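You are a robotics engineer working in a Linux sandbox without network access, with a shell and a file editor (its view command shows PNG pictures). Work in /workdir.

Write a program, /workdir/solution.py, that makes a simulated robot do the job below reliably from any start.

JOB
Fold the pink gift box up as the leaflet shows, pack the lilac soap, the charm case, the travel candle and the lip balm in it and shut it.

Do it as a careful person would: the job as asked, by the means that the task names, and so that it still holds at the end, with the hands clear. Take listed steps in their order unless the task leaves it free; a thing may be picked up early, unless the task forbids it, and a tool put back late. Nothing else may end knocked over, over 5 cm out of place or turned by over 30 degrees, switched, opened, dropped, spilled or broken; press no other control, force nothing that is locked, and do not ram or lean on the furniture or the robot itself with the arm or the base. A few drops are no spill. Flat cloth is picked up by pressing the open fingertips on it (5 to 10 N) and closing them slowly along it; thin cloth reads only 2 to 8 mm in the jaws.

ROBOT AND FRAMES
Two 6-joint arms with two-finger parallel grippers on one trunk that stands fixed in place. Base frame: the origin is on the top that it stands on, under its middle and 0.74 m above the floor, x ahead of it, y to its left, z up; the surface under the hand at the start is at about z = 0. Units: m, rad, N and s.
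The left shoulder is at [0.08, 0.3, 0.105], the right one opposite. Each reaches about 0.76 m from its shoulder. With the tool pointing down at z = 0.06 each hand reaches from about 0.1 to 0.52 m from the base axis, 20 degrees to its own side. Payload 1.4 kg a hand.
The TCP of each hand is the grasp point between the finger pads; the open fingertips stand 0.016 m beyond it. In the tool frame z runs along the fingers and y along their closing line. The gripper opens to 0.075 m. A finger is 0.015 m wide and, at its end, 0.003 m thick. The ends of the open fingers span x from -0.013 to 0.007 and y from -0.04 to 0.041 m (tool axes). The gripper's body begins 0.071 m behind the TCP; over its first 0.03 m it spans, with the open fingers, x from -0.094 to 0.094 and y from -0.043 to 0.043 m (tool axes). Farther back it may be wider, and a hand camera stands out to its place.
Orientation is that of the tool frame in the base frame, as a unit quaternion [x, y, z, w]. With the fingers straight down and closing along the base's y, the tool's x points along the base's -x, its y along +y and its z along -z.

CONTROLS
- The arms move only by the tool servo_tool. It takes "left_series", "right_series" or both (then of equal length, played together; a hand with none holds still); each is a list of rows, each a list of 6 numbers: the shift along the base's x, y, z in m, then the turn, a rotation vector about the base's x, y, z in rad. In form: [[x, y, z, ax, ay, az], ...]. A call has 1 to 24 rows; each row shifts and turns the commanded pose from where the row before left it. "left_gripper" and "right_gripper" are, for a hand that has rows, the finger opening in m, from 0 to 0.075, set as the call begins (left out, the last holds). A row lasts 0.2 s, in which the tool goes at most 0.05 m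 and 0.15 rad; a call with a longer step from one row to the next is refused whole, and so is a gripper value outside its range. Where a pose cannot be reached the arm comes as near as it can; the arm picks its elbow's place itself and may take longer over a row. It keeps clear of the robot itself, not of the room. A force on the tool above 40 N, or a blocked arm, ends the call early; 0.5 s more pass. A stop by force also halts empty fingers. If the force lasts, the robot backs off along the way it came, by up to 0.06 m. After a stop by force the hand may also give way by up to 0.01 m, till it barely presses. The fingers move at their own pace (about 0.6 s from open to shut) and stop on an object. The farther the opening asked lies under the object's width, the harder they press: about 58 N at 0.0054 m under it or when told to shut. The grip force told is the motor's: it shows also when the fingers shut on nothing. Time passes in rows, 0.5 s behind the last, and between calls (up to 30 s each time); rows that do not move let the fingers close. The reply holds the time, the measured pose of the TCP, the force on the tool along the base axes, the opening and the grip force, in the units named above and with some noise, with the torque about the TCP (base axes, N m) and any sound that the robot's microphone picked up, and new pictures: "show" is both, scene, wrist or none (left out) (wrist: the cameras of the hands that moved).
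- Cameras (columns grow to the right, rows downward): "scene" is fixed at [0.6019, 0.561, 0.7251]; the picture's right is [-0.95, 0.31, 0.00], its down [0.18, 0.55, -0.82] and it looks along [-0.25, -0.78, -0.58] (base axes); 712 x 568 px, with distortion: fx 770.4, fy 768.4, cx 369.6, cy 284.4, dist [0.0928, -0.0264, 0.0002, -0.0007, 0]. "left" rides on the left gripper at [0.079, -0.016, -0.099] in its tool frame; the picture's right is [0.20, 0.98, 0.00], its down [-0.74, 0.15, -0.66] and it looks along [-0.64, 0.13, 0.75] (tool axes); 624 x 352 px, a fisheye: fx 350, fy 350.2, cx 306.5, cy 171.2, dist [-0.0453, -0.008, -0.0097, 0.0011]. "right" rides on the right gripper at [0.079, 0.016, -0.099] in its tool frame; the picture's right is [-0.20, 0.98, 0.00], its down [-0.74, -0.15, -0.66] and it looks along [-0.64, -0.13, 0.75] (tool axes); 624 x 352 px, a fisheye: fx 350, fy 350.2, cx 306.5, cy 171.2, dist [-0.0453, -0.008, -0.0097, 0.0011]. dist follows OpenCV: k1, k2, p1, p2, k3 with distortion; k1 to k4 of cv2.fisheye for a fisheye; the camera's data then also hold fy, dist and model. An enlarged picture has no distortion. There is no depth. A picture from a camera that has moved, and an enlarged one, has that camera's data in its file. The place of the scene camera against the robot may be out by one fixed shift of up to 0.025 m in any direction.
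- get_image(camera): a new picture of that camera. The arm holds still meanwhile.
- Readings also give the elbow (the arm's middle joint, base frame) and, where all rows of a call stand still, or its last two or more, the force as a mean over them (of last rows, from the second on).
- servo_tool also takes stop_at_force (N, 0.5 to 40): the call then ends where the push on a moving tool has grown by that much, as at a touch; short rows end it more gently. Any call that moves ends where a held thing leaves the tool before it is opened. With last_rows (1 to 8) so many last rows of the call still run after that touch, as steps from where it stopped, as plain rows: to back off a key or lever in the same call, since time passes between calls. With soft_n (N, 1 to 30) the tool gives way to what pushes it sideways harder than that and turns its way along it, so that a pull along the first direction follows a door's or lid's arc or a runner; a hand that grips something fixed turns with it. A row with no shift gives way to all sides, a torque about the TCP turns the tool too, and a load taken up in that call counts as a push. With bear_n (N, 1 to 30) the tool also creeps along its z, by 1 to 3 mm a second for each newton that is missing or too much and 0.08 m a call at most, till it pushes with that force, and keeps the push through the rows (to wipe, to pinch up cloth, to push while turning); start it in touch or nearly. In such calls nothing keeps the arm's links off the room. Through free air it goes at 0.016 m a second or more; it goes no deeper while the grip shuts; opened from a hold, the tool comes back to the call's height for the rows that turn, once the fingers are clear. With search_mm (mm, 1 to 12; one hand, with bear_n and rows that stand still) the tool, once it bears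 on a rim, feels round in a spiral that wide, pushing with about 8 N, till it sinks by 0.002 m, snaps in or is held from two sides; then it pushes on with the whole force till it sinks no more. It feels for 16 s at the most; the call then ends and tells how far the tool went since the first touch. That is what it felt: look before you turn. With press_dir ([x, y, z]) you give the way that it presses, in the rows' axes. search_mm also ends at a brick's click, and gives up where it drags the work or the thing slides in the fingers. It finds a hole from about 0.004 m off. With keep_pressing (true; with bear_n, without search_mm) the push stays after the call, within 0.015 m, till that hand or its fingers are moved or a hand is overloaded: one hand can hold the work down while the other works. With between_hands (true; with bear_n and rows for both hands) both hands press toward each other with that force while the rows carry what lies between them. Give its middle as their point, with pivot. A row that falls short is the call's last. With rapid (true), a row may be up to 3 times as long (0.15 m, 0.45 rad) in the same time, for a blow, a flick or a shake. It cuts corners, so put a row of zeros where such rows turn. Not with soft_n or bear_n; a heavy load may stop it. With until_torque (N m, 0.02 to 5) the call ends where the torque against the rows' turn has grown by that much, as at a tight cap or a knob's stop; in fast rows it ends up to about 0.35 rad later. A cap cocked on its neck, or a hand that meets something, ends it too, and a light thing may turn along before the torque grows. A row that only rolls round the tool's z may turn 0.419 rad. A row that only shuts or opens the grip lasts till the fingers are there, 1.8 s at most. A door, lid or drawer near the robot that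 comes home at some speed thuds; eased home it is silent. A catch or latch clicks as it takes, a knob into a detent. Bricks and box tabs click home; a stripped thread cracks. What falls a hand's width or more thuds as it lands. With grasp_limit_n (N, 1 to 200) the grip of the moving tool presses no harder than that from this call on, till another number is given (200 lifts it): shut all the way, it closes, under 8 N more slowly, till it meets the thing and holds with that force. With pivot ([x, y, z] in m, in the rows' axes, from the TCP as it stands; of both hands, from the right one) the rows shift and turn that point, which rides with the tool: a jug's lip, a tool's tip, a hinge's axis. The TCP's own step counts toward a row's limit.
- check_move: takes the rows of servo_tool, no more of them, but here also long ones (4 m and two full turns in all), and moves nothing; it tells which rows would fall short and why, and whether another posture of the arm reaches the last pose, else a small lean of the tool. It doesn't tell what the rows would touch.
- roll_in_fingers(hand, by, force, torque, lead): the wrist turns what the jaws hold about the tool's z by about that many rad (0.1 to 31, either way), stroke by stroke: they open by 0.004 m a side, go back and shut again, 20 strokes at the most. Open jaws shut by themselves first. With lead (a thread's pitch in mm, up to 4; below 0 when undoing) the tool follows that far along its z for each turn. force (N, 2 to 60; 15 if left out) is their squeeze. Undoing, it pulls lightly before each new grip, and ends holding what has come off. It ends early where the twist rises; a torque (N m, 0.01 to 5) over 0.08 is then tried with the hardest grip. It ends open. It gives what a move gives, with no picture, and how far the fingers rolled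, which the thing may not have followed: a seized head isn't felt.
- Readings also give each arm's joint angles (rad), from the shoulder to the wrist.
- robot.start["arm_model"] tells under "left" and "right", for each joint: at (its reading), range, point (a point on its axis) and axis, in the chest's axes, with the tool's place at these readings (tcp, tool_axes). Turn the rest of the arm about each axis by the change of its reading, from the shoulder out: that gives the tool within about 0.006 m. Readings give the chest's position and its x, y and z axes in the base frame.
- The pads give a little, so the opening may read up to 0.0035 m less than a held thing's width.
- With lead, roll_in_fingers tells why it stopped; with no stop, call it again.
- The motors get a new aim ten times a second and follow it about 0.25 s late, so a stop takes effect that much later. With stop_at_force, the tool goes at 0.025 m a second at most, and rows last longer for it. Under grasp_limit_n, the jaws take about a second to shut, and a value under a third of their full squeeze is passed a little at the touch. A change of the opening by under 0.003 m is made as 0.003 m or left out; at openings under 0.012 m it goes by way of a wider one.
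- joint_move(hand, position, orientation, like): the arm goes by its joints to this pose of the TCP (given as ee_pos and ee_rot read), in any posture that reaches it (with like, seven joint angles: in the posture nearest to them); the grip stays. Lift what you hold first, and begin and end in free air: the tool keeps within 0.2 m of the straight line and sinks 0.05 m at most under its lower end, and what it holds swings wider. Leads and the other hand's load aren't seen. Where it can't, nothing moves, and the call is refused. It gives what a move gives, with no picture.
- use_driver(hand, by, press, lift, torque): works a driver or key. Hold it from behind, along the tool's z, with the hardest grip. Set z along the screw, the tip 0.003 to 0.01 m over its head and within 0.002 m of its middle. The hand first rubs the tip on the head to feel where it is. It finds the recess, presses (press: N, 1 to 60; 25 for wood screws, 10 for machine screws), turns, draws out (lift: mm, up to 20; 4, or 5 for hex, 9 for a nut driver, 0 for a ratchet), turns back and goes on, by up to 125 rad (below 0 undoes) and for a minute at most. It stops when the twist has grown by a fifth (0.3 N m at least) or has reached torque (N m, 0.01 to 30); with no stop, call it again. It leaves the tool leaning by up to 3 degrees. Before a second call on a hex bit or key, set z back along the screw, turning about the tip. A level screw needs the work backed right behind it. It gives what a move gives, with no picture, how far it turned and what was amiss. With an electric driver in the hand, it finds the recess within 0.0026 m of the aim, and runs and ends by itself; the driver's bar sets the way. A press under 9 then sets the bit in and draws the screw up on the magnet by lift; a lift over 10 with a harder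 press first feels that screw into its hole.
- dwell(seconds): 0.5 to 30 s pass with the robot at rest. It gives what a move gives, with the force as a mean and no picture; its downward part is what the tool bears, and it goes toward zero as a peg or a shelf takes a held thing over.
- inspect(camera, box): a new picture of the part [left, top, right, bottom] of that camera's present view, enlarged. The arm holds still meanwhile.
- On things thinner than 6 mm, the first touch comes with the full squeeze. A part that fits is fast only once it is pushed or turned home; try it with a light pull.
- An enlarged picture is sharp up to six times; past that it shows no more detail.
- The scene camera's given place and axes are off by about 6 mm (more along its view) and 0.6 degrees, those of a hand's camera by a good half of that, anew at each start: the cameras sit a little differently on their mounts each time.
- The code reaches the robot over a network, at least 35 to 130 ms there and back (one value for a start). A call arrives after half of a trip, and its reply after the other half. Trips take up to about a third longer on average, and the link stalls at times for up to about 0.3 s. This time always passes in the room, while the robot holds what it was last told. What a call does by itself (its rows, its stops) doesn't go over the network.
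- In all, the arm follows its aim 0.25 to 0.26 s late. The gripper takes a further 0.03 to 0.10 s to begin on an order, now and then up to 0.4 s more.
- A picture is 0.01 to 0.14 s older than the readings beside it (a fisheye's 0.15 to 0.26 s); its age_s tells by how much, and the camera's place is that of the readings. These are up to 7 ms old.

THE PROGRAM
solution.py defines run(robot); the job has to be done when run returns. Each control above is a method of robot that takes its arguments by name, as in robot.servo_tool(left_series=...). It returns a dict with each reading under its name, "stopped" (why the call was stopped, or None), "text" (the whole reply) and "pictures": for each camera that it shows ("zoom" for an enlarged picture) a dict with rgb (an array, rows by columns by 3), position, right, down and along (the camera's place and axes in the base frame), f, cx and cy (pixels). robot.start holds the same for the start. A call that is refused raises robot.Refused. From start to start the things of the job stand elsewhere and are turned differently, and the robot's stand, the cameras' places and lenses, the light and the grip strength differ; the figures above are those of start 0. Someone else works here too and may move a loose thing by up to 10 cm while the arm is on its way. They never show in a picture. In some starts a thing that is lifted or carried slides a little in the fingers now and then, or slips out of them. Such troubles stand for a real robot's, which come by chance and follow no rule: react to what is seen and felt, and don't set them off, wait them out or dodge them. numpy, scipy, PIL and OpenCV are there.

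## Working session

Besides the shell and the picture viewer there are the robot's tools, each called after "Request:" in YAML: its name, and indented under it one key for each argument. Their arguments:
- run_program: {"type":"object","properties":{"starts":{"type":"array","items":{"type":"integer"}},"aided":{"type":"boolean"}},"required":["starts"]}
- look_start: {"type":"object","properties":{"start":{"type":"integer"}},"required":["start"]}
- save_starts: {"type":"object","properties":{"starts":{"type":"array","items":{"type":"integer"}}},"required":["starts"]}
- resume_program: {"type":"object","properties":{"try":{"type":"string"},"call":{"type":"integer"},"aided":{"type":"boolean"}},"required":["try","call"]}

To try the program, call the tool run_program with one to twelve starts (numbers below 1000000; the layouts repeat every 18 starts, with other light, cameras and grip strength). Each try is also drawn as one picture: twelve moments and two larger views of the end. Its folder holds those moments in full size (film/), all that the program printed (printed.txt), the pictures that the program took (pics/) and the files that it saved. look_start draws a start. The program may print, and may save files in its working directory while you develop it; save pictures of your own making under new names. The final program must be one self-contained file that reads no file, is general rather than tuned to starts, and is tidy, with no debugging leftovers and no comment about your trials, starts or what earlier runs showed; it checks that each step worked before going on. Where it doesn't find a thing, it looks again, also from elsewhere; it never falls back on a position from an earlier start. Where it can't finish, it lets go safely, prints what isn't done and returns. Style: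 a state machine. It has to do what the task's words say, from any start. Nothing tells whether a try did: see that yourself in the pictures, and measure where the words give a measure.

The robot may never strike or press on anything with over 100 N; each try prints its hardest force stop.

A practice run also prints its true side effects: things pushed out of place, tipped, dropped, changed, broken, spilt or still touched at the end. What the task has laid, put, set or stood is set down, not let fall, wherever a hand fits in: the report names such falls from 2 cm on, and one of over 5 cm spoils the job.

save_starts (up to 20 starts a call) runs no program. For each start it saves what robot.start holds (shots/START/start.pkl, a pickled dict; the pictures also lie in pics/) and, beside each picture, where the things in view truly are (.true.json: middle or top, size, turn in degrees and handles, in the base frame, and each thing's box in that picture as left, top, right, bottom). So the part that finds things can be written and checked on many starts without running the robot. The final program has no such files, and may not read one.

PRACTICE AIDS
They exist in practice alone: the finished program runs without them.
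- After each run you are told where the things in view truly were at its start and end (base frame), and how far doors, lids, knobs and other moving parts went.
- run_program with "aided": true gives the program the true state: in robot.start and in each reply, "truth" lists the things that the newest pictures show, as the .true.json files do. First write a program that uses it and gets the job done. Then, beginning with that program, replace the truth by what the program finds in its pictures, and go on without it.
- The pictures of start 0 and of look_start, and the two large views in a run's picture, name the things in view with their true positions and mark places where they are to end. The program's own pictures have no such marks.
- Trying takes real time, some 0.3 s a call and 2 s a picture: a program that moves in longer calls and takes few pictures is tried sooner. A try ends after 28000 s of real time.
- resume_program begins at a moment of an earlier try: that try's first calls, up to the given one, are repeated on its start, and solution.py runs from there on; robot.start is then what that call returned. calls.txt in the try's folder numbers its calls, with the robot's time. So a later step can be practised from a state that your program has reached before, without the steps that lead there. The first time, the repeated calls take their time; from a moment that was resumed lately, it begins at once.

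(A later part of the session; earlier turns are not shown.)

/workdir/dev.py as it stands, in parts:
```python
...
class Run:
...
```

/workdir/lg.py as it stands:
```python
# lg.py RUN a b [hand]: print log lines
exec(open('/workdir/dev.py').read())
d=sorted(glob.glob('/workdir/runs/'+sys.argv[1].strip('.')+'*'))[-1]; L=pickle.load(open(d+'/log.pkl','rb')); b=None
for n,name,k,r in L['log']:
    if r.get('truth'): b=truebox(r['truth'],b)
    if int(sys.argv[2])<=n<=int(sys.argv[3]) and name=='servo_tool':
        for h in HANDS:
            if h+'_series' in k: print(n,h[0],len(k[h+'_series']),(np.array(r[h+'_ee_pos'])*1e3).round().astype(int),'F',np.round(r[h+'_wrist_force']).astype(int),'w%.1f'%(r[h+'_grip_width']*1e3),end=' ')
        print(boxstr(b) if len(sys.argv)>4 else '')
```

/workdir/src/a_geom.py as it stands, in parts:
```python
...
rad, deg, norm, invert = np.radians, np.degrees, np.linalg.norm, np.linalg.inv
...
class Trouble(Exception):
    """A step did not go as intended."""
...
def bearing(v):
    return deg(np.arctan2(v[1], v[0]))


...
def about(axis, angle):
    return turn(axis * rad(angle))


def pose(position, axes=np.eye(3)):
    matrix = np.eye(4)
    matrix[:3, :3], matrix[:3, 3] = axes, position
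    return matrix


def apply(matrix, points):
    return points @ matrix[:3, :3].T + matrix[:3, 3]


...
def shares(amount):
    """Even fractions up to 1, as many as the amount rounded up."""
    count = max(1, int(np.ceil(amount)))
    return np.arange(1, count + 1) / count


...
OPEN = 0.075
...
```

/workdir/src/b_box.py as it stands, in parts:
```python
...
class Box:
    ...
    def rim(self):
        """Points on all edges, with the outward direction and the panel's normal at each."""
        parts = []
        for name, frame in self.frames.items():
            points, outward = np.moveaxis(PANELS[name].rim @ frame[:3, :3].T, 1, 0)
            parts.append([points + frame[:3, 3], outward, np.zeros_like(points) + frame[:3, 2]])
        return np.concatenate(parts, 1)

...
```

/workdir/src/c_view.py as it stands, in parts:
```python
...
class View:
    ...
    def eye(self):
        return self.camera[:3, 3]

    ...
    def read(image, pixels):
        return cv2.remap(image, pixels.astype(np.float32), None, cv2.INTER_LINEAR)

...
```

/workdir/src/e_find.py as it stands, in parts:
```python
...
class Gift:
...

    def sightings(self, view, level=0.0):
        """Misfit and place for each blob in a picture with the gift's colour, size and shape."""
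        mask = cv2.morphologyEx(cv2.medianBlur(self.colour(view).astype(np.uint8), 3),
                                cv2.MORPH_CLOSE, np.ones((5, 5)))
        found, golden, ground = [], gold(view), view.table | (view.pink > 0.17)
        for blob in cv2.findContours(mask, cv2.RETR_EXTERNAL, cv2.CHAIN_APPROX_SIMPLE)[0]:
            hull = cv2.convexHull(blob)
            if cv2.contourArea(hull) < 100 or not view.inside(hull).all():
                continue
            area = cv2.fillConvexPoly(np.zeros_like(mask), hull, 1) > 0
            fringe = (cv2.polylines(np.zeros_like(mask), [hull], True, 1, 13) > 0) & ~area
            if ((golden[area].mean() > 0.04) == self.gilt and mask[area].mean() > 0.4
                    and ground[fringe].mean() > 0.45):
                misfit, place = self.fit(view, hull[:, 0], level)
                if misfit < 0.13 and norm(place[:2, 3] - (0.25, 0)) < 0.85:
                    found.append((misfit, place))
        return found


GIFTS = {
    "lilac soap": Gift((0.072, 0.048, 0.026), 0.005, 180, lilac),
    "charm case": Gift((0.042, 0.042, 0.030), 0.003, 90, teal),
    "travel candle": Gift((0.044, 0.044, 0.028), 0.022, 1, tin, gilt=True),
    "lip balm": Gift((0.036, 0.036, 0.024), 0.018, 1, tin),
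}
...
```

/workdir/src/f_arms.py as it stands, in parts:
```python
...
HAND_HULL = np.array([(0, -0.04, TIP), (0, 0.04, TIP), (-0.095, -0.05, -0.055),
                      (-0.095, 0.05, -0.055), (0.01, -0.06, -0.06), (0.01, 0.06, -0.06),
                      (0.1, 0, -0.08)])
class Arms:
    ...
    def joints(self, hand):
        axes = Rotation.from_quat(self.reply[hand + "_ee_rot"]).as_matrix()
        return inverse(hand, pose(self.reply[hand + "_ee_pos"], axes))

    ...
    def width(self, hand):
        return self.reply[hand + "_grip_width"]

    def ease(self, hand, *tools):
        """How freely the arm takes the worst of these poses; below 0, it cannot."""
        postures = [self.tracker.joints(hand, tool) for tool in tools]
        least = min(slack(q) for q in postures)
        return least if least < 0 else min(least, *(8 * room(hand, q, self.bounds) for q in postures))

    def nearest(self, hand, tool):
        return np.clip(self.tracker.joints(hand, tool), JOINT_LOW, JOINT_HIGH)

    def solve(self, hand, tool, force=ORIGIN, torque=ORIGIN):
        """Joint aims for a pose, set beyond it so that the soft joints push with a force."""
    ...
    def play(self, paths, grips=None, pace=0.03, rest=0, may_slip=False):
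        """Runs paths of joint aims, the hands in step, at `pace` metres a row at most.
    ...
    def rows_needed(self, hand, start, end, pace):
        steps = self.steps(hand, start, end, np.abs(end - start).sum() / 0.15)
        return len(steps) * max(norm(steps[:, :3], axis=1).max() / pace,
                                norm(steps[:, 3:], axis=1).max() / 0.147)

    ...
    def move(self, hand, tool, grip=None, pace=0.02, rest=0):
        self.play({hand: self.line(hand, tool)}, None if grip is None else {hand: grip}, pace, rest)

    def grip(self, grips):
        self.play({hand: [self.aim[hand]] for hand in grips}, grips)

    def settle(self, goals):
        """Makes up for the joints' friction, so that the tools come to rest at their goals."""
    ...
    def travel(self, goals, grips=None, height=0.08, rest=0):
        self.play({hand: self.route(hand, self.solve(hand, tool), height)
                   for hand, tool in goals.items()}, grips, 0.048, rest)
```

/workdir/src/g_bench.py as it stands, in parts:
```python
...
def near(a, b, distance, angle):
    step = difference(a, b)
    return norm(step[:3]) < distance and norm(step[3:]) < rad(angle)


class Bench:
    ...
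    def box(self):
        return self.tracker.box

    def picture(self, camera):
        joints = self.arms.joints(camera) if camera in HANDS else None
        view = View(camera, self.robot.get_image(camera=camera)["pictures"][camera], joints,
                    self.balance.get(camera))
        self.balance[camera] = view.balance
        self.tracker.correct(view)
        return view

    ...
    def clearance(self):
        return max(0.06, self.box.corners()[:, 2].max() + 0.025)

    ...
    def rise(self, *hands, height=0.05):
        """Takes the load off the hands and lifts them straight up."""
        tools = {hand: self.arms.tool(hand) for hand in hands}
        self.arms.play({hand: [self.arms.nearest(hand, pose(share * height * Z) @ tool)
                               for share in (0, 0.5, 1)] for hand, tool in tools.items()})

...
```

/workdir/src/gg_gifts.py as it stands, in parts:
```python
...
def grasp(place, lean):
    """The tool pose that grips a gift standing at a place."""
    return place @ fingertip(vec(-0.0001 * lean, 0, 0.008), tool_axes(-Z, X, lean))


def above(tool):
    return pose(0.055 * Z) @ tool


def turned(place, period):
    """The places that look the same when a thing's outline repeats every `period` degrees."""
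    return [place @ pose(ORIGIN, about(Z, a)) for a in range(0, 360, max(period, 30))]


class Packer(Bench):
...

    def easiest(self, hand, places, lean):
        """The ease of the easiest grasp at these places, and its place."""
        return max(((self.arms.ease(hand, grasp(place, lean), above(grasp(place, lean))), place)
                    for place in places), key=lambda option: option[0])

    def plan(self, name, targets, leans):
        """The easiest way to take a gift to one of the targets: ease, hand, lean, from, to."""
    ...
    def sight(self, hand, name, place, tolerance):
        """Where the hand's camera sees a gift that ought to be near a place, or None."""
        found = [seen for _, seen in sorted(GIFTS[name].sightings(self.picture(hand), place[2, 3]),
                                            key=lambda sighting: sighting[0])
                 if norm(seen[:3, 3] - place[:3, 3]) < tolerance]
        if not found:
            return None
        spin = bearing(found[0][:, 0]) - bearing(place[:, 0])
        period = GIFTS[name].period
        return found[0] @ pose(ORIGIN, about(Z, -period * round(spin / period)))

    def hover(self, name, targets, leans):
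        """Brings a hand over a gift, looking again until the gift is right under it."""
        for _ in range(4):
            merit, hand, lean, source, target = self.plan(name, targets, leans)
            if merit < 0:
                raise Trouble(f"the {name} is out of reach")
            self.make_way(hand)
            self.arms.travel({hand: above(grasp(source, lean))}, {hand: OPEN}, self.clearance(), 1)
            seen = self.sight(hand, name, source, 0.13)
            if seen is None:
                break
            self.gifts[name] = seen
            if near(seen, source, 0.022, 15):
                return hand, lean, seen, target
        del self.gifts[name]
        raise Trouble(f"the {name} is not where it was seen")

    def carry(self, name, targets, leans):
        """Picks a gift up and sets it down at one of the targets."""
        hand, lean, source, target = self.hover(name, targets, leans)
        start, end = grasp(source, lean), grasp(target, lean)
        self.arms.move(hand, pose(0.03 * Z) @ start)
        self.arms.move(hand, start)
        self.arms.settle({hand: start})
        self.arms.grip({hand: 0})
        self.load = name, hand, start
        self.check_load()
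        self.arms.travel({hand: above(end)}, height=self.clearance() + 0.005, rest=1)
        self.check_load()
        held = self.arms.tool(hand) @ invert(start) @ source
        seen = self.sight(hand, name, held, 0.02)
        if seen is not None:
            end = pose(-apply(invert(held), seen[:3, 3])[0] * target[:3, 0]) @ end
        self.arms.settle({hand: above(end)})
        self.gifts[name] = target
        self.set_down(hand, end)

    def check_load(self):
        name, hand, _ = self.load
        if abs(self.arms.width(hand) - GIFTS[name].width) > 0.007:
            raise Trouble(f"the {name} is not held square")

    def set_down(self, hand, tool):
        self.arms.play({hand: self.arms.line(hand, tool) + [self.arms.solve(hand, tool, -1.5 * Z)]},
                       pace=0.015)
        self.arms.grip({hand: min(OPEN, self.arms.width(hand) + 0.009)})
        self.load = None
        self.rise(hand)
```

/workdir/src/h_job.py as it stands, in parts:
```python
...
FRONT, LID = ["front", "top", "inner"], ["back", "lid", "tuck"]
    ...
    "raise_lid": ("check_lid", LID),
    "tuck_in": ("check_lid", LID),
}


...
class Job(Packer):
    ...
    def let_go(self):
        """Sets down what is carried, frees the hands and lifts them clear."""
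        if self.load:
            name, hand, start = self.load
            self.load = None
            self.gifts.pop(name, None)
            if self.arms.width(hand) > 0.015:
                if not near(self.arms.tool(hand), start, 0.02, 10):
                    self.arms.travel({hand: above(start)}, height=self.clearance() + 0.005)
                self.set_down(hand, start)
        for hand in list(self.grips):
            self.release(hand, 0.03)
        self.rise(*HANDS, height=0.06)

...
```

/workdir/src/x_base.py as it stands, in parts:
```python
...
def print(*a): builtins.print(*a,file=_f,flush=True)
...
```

View /workdir/tmp/a.png

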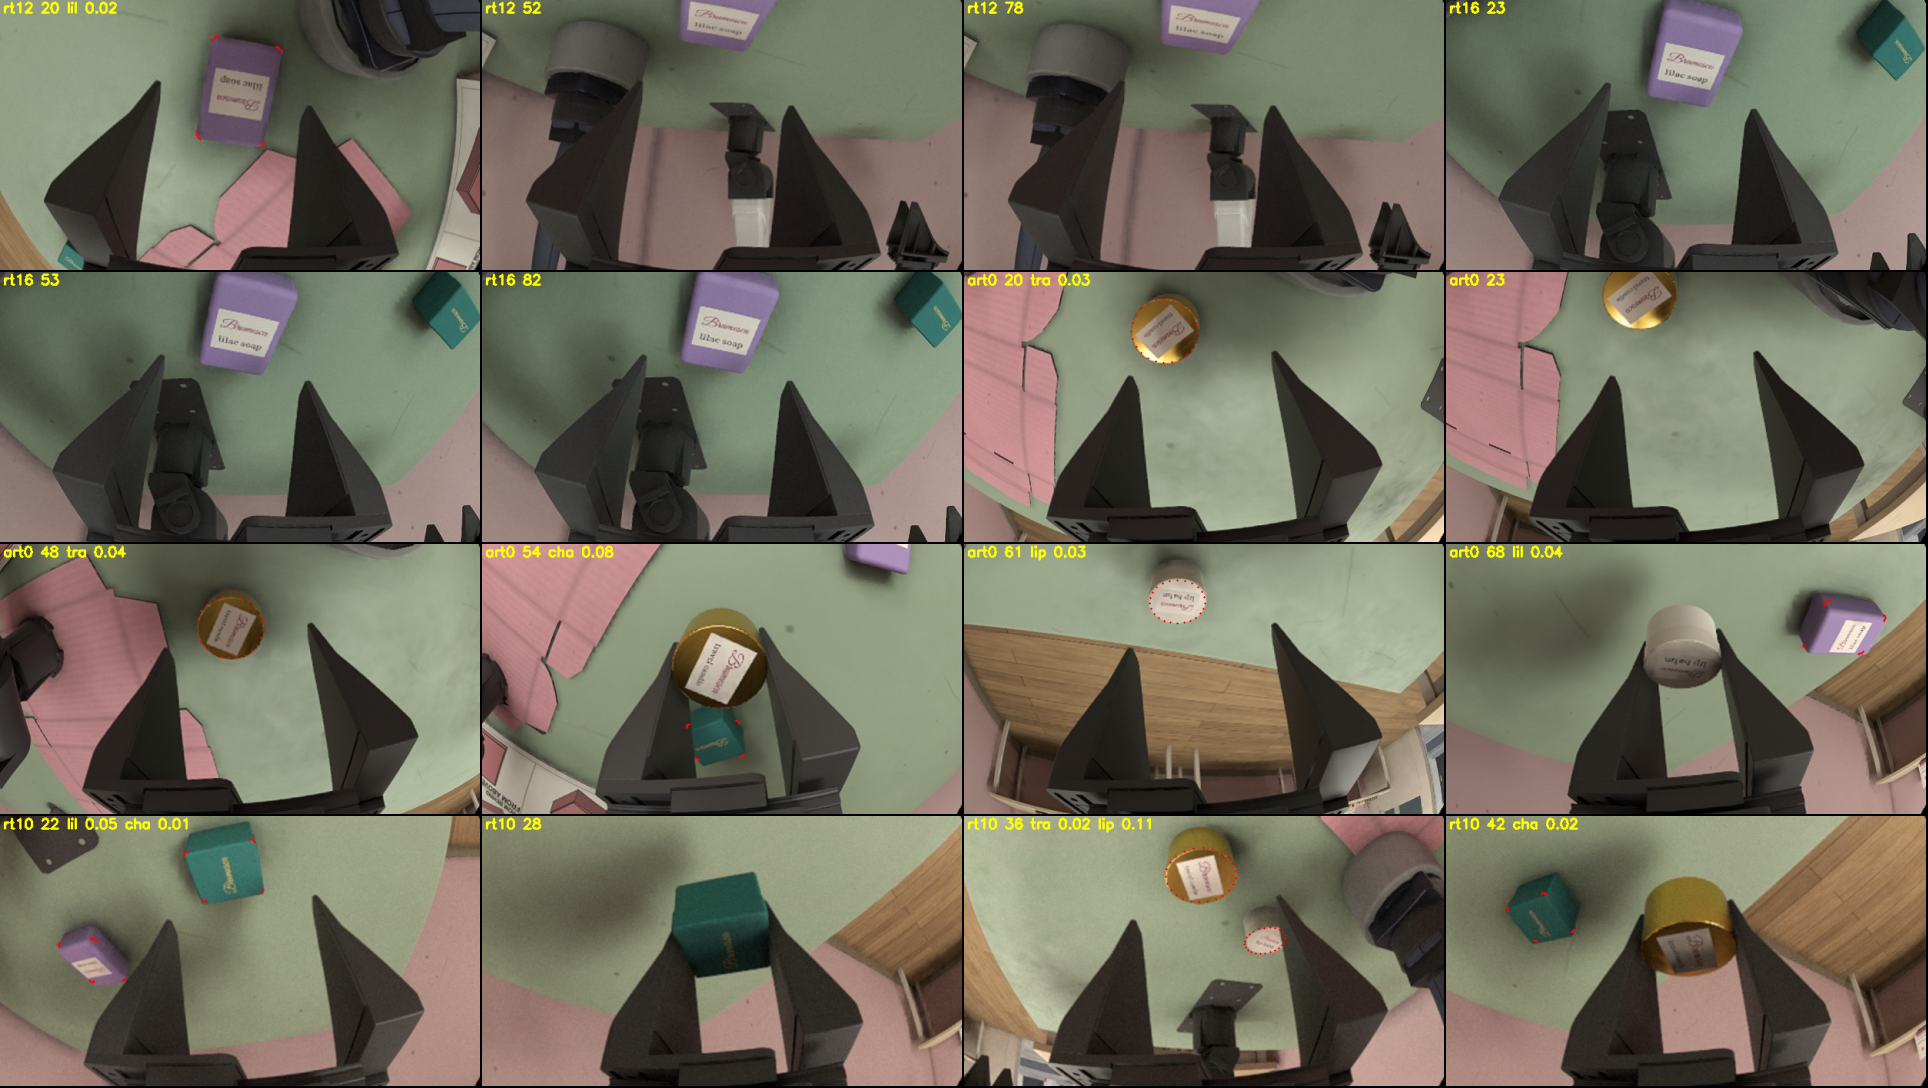

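```bash
cd /workdir && python3 lg.py 061_start12 17 30; python3 - <<'EOF'
exec(open('/workdir/dev.py').read())
R=Run('061_start12')
for n in (20,21,22,23,24,25,26):
    e=R.log[n]; print(n,e[1],{k:(len(v) if isinstance(v,list) else v) for k,v in e[2].items()},e[3].get('left_grasp_force'),e[3].get('heard'),[(np.round(t['centre'],3).tolist(),t.get('yaw_deg')) for t in e[3].get('truth') or [] if 'soap' in t['name']])
print(R.log[26][3]['text']); print(np.round(R.log[26][2]['left_series'],3))
EOF
tail -30 runs/061_start12/printed.txt
```

```text
17 l 16 [277 162 344] F [ 0  0 -3] w74.9 17 r 16 [ 280 -159  344] F [ 0  0 -1] w74.9 
18 r 14 [ 359 -285  143] F [0 0 1] w74.9 
19 l 10 [118  20  87] F [1 1 1] w74.9 
21 l 2 [112  19  64] F [0 1 0] w74.9 
22 l 2 [111  20  34] F [0 0 1] w74.9 
23 l 1 [111  22  28] F [0 0 0] w74.9 
24 l 1 [112  19  28] F [1 0 0] w74.9 
25 l 1 [112  20  28] F [1 0 1] w47.5 
26 l 22 [187  70  93] F [-3  0 -1] w0.0 
29 l 5 [186  72 148] F [-1  0 -2] w0.0 29 r 5 [ 358 -284  201] F [-1  0 -2] w74.9 
30 l 18 [310  80 243] F [-1 -1 -1] w74.9 30 r 18 [316 -82 244] F [ 3 -1  2] w74.9 
20 get_image {'camera': 'left'} None None [([0.115, 0.023, 0.013], None)]
21 servo_tool {'left_series': 2} 0.1 None [([0.115, 0.023, 0.013], None)]
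22 servo_tool {'left_series': 2} 0.1 None [([0.115, 0.023, 0.013], None)]
23 servo_tool {'left_series': 1} 0.1 None [([0.115, 0.023, 0.013], None)]
24 servo_tool {'left_series': 1} 0.0 None [([0.115, 0.023, 0.013], None)]
25 servo_tool {'left_series': 1, 'left_gripper': 0.0} 51.0 None [([0.117, 0.022, 0.013], None)]
26 servo_tool {'left_series': 22} 34.9 None [([0.148, 0.038, 0.013], None)]
clock: 36.6
left_ee_pos: [0.1866, 0.0696, 0.0931]
left_ee_rot: [-0.302, 0.942, -0.132, -0.071]
left_wrist_force: [-2.9, 0.4, -1.2]
left_moment: [0.0, 0.02, -0.03]
left_grip_width: 0.0
left_grasp_force: 34.9
left_joint angles: [0.745, -0.178, 0.0, 2.185, 0.97, 1.318, 1.386]
left_elbow: [0.0399, 0.3181, 0.365]
right_ee_pos: [0.3588, -0.2847, 0.1423]
right_ee_rot: [-0.019, 0.995, 0.007, 0.099]
right_wrist_force: [-0.2, 0.4, 1.1]
right_moment: [0.03, 0.03, 0.01]
right_grip_width: 0.0749
right_grasp_force: 0.1
right_joint angles: [0.045, 0.089, 0.0, 1.648, 1.206, 1.562, 0.009]
right_elbow: [0.103, -0.2979, 0.3682]
left joints allow a turn about the tool's z of: [3.665, -0.524]
chest position: [-0.0, -0.0, 0.105]
chest axes: [[1.0, 0.0, 0.0], [0.0, 1.0, 0.0], [0.0, 0.0, 1.0]]
stopped in row 6 (left hand): the held thing left the tool; the commanded pose is now the measured one
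[[ 0.001  0.     0.03  -0.     0.    -0.001]
 [-0.001  0.004  0.031 -0.     0.    -0.001]
 [ 0.026  0.011  0.002  0.002 -0.097 -0.074]
 [ 0.025  0.015  0.002  0.016 -0.09  -0.078]
 [ 0.024  0.019  0.001  0.028 -0.081 -0.082]
 [ 0.022  0.022  0.001  0.039 -0.07  -0.085]
 [ 0.021  0.026 -0.001  0.048 -0.058 -0.088]
 [ 0.018  0.029 -0.     0.055 -0.044 -0.091]
 [ 0.016  0.031 -0.002  0.06  -0.03  -0.093]
 [ 0.013  0.033 -0.001  0.063 -0.015 -0.095]
 [ 0.01   0.035 -0.001  0.064 -0.    -0.096]
 [ 0.007  0.036  0.001  0.062  0.014 -0.096]
 [ 0.004  0.037  0.001  0.058  0.029 -0.097]
 [ 0.001  0.037  0.003  0.053  0.043 -0.097]
 [-0.003  0.037  0.     0.045  0.056 -0.096]
 [-0.006  0.036  0.001  0.035  0.067 -0.095]
 [-0.008  0.035 -0.001  0.024  0.078 -0.093]
 [-0.011  0.033 -0.001  0.011  0.086 -0.091]
 [-0.014  0.031 -0.003 -0.003  0.093 -0.089]
 [-0.016  0.029 -0.003 -0.017  0.098 -0.086]
 [ 0.     0.    -0.002  0.     0.     0.   ]
 [ 0.     0.     0.     0.     0.     0.   ]]
```

View /workdir/runs/061_start12/film.png

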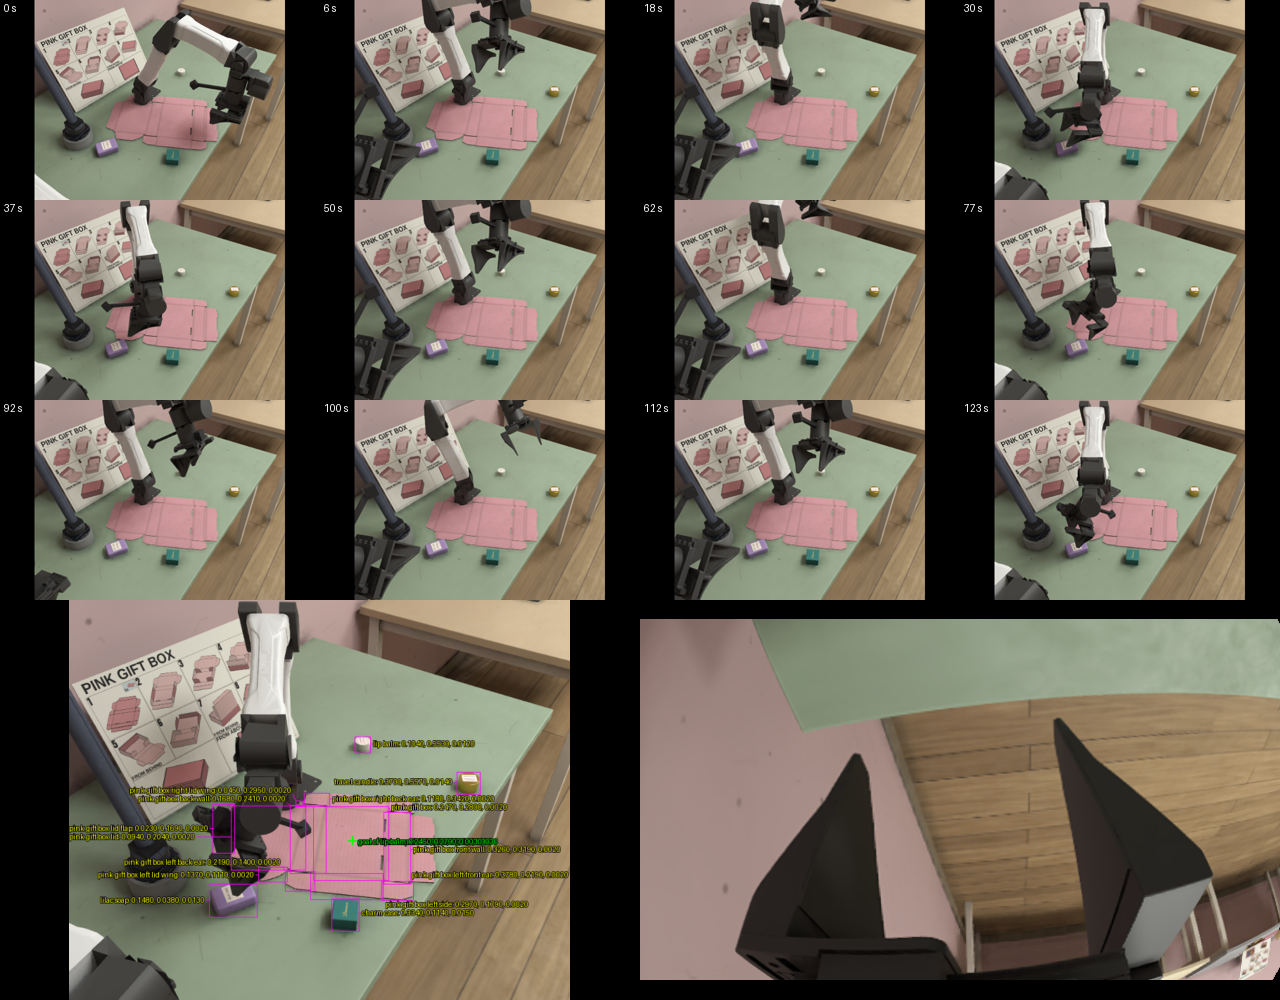

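```bash
cd /workdir && cat dry.py tmp/env.py; python3 - <<'EOF'
import re
p='/workdir/src/gg_gifts.py'; s=open(p).read()
s=s.replace('''def turned(place, period):''','''def viewpoint(place, lean):
    """The tool pose over a place from which the hand's camera sees all of a gift there."""
    return pose((0.015 + 0.001 * lean) * place[:3, 0]) @ above(grasp(place, lean))


def turned(place, period):''')
s=s.replace('''    def easiest(self, hand, places, lean):
        """The ease of the easiest grasp at these places, and its place."""
        return max(((self.arms.ease(hand, grasp(place, lean), above(grasp(place, lean))), place)
                    for place in places), key=lambda option: option[0])
''','''    def easiest(self, hand, places, lean):
        """The ease of the easiest grasp at these places, and its place."""
        return max(((self.arms.ease(hand, grasp(place, lean), above(grasp(place, lean)),
                                    viewpoint(place, lean)), place)
                    for place in places), key=lambda option: option[0])
''')
s=s.replace('''        found = [seen for _, seen in sorted(GIFTS[name].sightings(self.picture(hand), place[2, 3]),
                                            key=lambda sighting: sighting[0])
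''','''        sightings = GIFTS[name].sightings(self.picture(hand), place[2, 3], backing=0.15)
        found = [seen for _, seen in sorted(sightings, key=lambda sighting: sighting[0])
''')
s=s.replace("self.arms.travel({hand: above(grasp(source, lean))}, {hand: OPEN}","self.arms.travel({hand: viewpoint(source, lean)}, {hand: OPEN}")
i=s.index("    def carry(self")
s=s[:i]+'''    def carry(self, name, targets, leans):
        """Picks a gift up, sets it down at one of the targets, and sees that it is there."""
        hand, lean, source, target = self.hover(name, targets, leans)
        self.arms.move(hand, pose(0.03 * Z) @ grasp(source, lean))
        self.arms.move(hand, grasp(source, lean))
        self.arms.settle({hand: grasp(source, lean)})
        self.arms.grip({hand: 0})
        self.load = name, hand, lean, source
        del self.gifts[name]
        self.check_load()
        self.ferry(target)
        self.check_load()
        held = self.arms.tool(hand) @ invert(grasp(np.eye(4), lean))
        seen = self.sight(hand, name, held, 0.025)
        slid = 0 if seen is None else apply(invert(held), seen[:3, 3])[0]
        self.set_down(target @ pose(-slid * X))
        self.arms.move(hand, viewpoint(target, lean), OPEN, rest=2)
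        seen = self.sight(hand, name, target, 0.03)
        if seen is None:
            raise Trouble(f"the {name} is not where it was put")
        self.gifts[name] = seen

    def check_load(self):
        name, hand, *_ = self.load
        if abs(self.arms.width(hand) - GIFTS[name].width) > 0.007:
            raise Trouble(f"the {name} is not held square")

    def obstacles(self):
        """Points on the edges of the box and on the tops of the gifts."""
        return np.vstack([self.box.rim()[0]] + [apply(place, GIFTS[name].rings[0])
                                                for name, place in self.gifts.items()])

    def ferry(self, target):
        """Takes the load to over a target, level and no higher than what it passes demands."""
        name, hand, lean, _ = self.load
        first, last = self.arms.joints(hand), self.arms.solve(hand, grasp(target, lean))
        path, obstacles = [], self.obstacles()
        for share in (0, *shares(1.1 * self.arms.rows_needed(hand, first, last, 0.03))):
            tool = self.tracker.tool(hand, first + share * (last - first))
            place = tool @ invert(grasp(np.eye(4), lean))
            place = pose(place[:3, 3] * (1, 1, 0), about(Z, bearing(place[:, 1]) - 90))
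            gaps = obstacles - np.vstack([apply(place, GIFTS[name].rings[1]),
                                          apply(grasp(place, lean), HAND_HULL)])[:, None]
            lift = 0.009 + gaps[norm(gaps[..., :2], axis=2) < 0.04, 2].max(initial=0.009)
            tool = pose(lift * Z) @ grasp(place, lean)
            path.append(self.arms.nearest(hand, tool))
        self.arms.play({hand: path}, pace=0.045, rest=1)
        self.arms.settle({hand: tool})

    def set_down(self, place):
        _, hand, lean, _ = self.load
        tool = grasp(place, lean)
        over = pose((self.arms.tool(hand) - tool)[2, 3] * Z) @ tool
        self.arms.play({hand: [self.arms.solve(hand, over), self.arms.solve(hand, tool),
                               self.arms.solve(hand, tool, -1.5 * Z)]}, pace=0.015)
        self.arms.grip({hand: min(OPEN, self.arms.width(hand) + 0.009)})
        self.load = None
        self.rise(hand, height=0.055)


'''
open(p,'w').write(s)
p='/workdir/src/e_find.py'; s=open(p).read()
s=s.replace('''    def sightings(self, view, level=0.0):
        """Misfit and place for each blob in a picture with the gift's colour, size and shape."""''','''    def sightings(self, view, level=0.0, backing=0.45):
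        """Misfit and place for each blob in a picture with the gift's colour, size and shape.

        At least the share `backing` of what surrounds a blob has to be table or card.
        """''').replace("ground[fringe].mean() > 0.45","ground[fringe].mean() > backing")
open(p,'w').write(s)
p='/workdir/src/h_job.py'; s=open(p).read()
s=s.replace('''        if self.load:
            name, hand, start = self.load
            self.load = None
            self.gifts.pop(name, None)
            if self.arms.width(hand) > 0.015:
                if not near(self.arms.tool(hand), start, 0.02, 10):
                    self.arms.travel({hand: above(start)}, height=self.clearance() + 0.005)
                self.set_down(hand, start)
''','''        if self.load:
            _, hand, lean, source = self.load
            if self.arms.width(hand) > 0.015:
                if not near(self.arms.tool(hand), grasp(source, lean), 0.02, 10):
                    self.ferry(source)
                self.set_down(source)
            self.load = None
''')
s=s.replace('''    "tuck_in": ("check_lid", LID),
''','''    "tuck_in": ("check_lid", LID),
    "check_lid": ("check_lid", LID),
''')
open(p,'w').write(s)
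EOF
```

```text
# kinematic dry run of solution.py (dev build): python3 dry.py [start]
import sys,os,numpy as np; sys.path.insert(0,'/workdir'); from util import load,truth
os.chdir('/workdir/tmp'); G={}; exec(compile(open('/workdir/solution.py').read(),'/workdir/solution.py','exec'),G); globals().update({k:v for k,v in G.items() if k[0]!='_'})
exec(open('/workdir/guard.py').read())
OWN={('motor','mast'):.062,('body','mast'):.045,('cam','mast'):.045,('wrist','mast'):.066,('motor','upper'):.094,('motor','foot'):.11,('body','upper'):.09,('body','foot'):.105,('cam','upper'):.065,('cam','foot'):.068}
st=int(sys.argv[1]) if len(sys.argv)>1 else 15
LOW=[]
class Fake:
    Refused=KeyError
    def __init__(s):
        s.start=load(st); s.start['truth']=list(truth(st).values()); s.t=0; s.w={h:.075 for h in HANDS}; s.low=9
        s.T={h:pose(s.start[h+'_ee_pos'],Rotation.from_quat(s.start[h+'_ee_rot']).as_matrix()) for h in HANDS}
        if SNAP: s.T={h:forward(h,q)[0] for h,q in pickle.loads(base64.b64decode(SNAP))['aim'].items()}; s.start.pop('truth')
    def rep(s):
        r=dict(stopped=None,text='clock',clock=s.t,heard='click')
        for h in HANDS: r.update({h+'_ee_pos':s.T[h][:3,3],h+'_ee_rot':Rotation.from_matrix(s.T[h][:3,:3]).as_quat(),h+'_grip_width':max(s.w[h],.0021),h+'_wrist_force':[0,0,0]})
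        return r
    def dwell(s,seconds): s.t+=seconds; return s.rep()
    def get_image(s,camera): return dict(pictures=s.start['pictures'])
    def inspect(s,**k): return {}
    def servo_tool(s,**k):
        n=max(len(k.get(h+'_series',())) for h in HANDS); W={}
        for i in range(n):
            for h in HANDS:
                s.w[h]=k.get(h+'_gripper',s.w[h])
                if h+'_series' not in k: continue
                row=np.array(k[h+'_series'][i]); assert norm(row[:3])<=.05 and norm(row[3:])<=.15,row
                s.T[h]=motion(row,s.T[h][:3,3])@s.T[h]; q=inverse(h,s.T[h]); LOW.append((h,q,[f.name for f in traceback.extract_stack()[5:6]]))
                if slack(q)<0.02: W['tight',h]=q.round(2)
                for kk,d in own(h,q).items():
                    if d<OWN[kk]: W[h,kk]=round(min(float(d),W.get((h,kk),9)),3)
            R=dict(motor=.04,body=.025,cam=.025,wrist=.05,fore=.04)
            for kk,d in dists(*[inverse(h,s.T[h]) for h in HANDS]).items():
                d=float(d-R[kk[0]]-R[kk[1]])
                if d<0.025: W[kk]=round(min(d,W.get(kk,9)),3)
        if W: G['say']('   warn',[f.name for f in traceback.extract_stack()[5:-3]],W)
        s.t+=.6+.2*n; return s.rep()
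TR=truth(st); TB=truebox(TR.values()); EDGE=float(sys.argv[2]) if len(sys.argv)>2 else 0.42
if 'lilac soap' not in TR: TR['lilac soap']=dict(centre=[.2,-.2,.013],yaw=30)
G['Bench'].glance=lambda s,*h,**k:[]; Dev.zoom=Dev.note=lambda s,*a,**k:None; Tracker.observe=lambda s,*a:1; Tracker.locate=lambda s,v:s.expect(TB); G['front_edge']=lambda v:EDGE
y0=TB.centre[1]; bare=((CELLS[...,0]<EDGE)&(abs(CELLS[...,1]-y0)<0.65)).astype(np.uint8); G['bare_table']=lambda v:bare
def ng(s,v,names): s.gifts.update({n:pose((*TR[n]['centre'][:2],0),about(Z,TR[n]['yaw']+90)) for n in names})
Dev.note_gifts=ng; Dev.check_load=lambda s:None; Dev.sight=lambda s,h,n,p,t:p
F=Fake(); G['run'](F); pickle.dump(LOW,open('low.pkl','wb'))
print(''.join(l for l in open('out.txt') if len(sys.argv)<4 and not l.startswith('  .') or l[:4] in('   w','!! T','!! C','== E')),end='')
exec(open('/workdir/plan.py').read())
L=pickle.load(open('/workdir/tmp/low.pkl','rb')); E={}
for h,q,w in L:
    P=parts(h,q); y=max((HANDS[h]*P[k][:,1]).max()+r for k,r in RR.items()); lo=max([0]+[HANDS[h]*p[1]+r for k,r in RR.items() for p in P[k] if p[2]-r<0.045])
    e=E.setdefault(w[0],{}).setdefault(h,[0,0,9]); e[0]=round(float(max(e[0],y)),2); e[1]=round(float(max(e[1],lo)),2); e[2]=round(float(min(e[2],min(P[k][:,2].min()-r for k,r in RR.items()))),3)
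for k,v in E.items(): print(k,v)
```

```bash
cd /workdir && ./mkdev && time (for i in 0 1 3 5 6 7 8 9; do echo L$i; python3 dry.py $i 0.42 q | cut -c1-200; done)
```

```text
L0
   warn ['raise_front', 'slide_on', 'travel'] {('tight', 'left'): array([ 0.27,  0.3 ,  1.69,  1.54, -1.1 ,  0.71])}
   warn ['roll_front', 'pinch'] {('body', 'body'): 0.006}
   warn ['roll_front', 'pinch'] {('body', 'body'): 0.011}
   warn ['roll_front', 'pinch'] {('body', 'body'): 0.02}
   warn ['roll_front', 'pinch'] {('body', 'body'): 0.021}
   warn ['roll_front', 'pinch'] {('body', 'body'): 0.013}
   warn ['roll_front', 'pinch'] {('body', 'body'): 0.003}
   warn ['roll_front', 'pinch'] {('body', 'body'): 0.013}
   warn ['roll_front', 'rise'] {('body', 'body'): 0.025}
== END done 330 t729 (261,-298,2) h-5 
L1
   warn ['raise_front', 'slide_on', 'travel'] {('tight', 'left'): array([ 0.27,  0.3 ,  1.69,  1.54, -1.1 ,  0.71])}
   warn ['roll_front', 'pinch'] {('body', 'body'): 0.006}
   warn ['roll_front', 'pinch'] {('body', 'body'): 0.011}
   warn ['roll_front', 'pinch'] {('body', 'body'): 0.02}
   warn ['roll_front', 'pinch'] {('body', 'body'): 0.021}
   warn ['roll_front', 'pinch'] {('body', 'body'): 0.013}
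   warn ['roll_front', 'pinch'] {('body', 'body'): 0.003}
   warn ['roll_front', 'pinch'] {('body', 'body'): 0.013}
   warn ['roll_front', 'rise'] {('body', 'body'): 0.025}
== END done 330 t732 (237,-318,2) h-15 
L3
   warn ['raise_front', 'slide_on', 'travel'] {('tight', 'left'): array([ 0.27,  0.3 ,  1.69,  1.54, -1.1 ,  0.71])}
   warn ['roll_front', 'pinch'] {('body', 'body'): 0.006}
   warn ['roll_front', 'pinch'] {('body', 'body'): 0.011}
   warn ['roll_front', 'pinch'] {('body', 'body'): 0.02}
   warn ['roll_front', 'pinch'] {('body', 'body'): 0.021}
   warn ['roll_front', 'pinch'] {('body', 'body'): 0.013}
   warn ['roll_front', 'pinch'] {('body', 'body'): 0.003}
   warn ['roll_front', 'pinch'] {('body', 'body'): 0.013}
   warn ['roll_front', 'rise'] {('body', 'body'): 0.025}
== END done 345 t736 (201,117,2) h-5 
L5
   warn ['clear_table', 'park', 'carry', 'carry', 'hover', 'travel'] {('left', ('body', 'mast')): 0.039}
   warn ['clear_table', 'park', 'carry', 'carry', 'ferry'] {('left', ('body', 'mast')): 0.037, ('left', ('cam', 'upper')): 0.062}
   warn ['raise_front', 'slide_on', 'travel'] {('tight', 'left'): array([ 0.27,  0.3 ,  1.69,  1.54, -1.1 ,  0.71])}
   warn ['roll_front', 'pinch'] {('body', 'body'): 0.006}
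   warn ['roll_front', 'pinch'] {('body', 'body'): 0.011}
   warn ['roll_front', 'pinch'] {('body', 'body'): 0.02}
   warn ['roll_front', 'pinch'] {('body', 'body'): 0.021}
   warn ['roll_front', 'pinch'] {('body', 'body'): 0.013}
   warn ['roll_front', 'pinch'] {('body', 'body'): 0.003}
   warn ['roll_front', 'pinch'] {('body', 'body'): 0.013}
   warn ['roll_front', 'rise'] {('body', 'body'): 0.025}
== END done 337 t732 (322,240,2) h26 
L6
   warn ['raise_front', 'slide_on', 'travel'] {('tight', 'left'): array([ 0.27,  0.3 ,  1.69,  1.54, -1.1 ,  0.71])}
   warn ['roll_front', 'pinch'] {('body', 'body'): 0.006}
   warn ['roll_front', 'pinch'] {('body', 'body'): 0.011}
   warn ['roll_front', 'pinch'] {('body', 'body'): 0.02}
   warn ['roll_front', 'pinch'] {('body', 'body'): 0.021}
   warn ['roll_front', 'pinch'] {('body', 'body'): 0.013}
   warn ['roll_front', 'pinch'] {('body', 'body'): 0.003}
   warn ['roll_front', 'pinch'] {('body', 'body'): 0.013}
   warn ['roll_front', 'rise'] {('body', 'body'): 0.025}
== END done 331 t730 (252,-288,2) h26 
L7
   warn ['raise_front', 'slide_on', 'travel'] {('tight', 'left'): array([ 0.27,  0.3 ,  1.69,  1.54, -1.1 ,  0.71])}
   warn ['roll_front', 'pinch'] {('body', 'body'): 0.006}
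   warn ['roll_front', 'pinch'] {('body', 'body'): 0.011}
   warn ['roll_front', 'pinch'] {('body', 'body'): 0.02}
   warn ['roll_front', 'pinch'] {('body', 'body'): 0.021}
   warn ['roll_front', 'pinch'] {('body', 'body'): 0.013}
   warn ['roll_front', 'pinch'] {('body', 'body'): 0.003}
   warn ['roll_front', 'pinch'] {('body', 'body'): 0.013}
   warn ['roll_front', 'rise'] {('body', 'body'): 0.025}
== END done 330 t727 (265,-342,2) h-24 
L8
   warn ['raise_front', 'slide_on', 'travel'] {('tight', 'left'): array([ 0.27,  0.3 ,  1.69,  1.54, -1.1 ,  0.71])}
   warn ['roll_front', 'pinch'] {('body', 'body'): 0.006}
   warn ['roll_front', 'pinch'] {('body', 'body'): 0.011}
   warn ['roll_front', 'pinch'] {('body', 'body'): 0.02}
   warn ['roll_front', 'pinch'] {('body', 'body'): 0.021}
   warn ['roll_front', 'pinch'] {('body', 'body'): 0.013}
   warn ['roll_front', 'pinch'] {('body', 'body'): 0.003}
   warn ['roll_front', 'pinch'] {('body', 'body'): 0.013}
   warn ['roll_front', 'rise'] {('body', 'body'): 0.025}
== END done 330 t728 (298,-316,2) h4 
L9
   warn ['raise_front', 'slide_on', 'travel'] {('tight', 'left'): array([ 0.27,  0.3 ,  1.69,  1.54, -1.1 ,  0.71])}
   warn ['roll_front', 'pinch'] {('body', 'body'): 0.006}
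   warn ['roll_front', 'pinch'] {('body', 'body'): 0.011}
   warn ['roll_front', 'pinch'] {('body', 'body'): 0.02}
   warn ['roll_front', 'pinch'] {('body', 'body'): 0.021}
   warn ['roll_front', 'pinch'] {('body', 'body'): 0.013}
   warn ['roll_front', 'pinch'] {('body', 'body'): 0.003}
   warn ['roll_front', 'pinch'] {('body', 'body'): 0.013}
   warn ['roll_front', 'rise'] {('body', 'body'): 0.025}
== END done 331 t734 (259,-220,2) h-33 
real	0m57.821s
user	0m58.823s
sys	0m0.548s
```

```bash
cd /workdir && sed -i "s/if W: G\['say'\]/if W and traceback.extract_stack()[5].name not in('roll_front','raise_front'): G['say']/" dry.py && ./mkdev troubles=3
```

```text
(no output)
```

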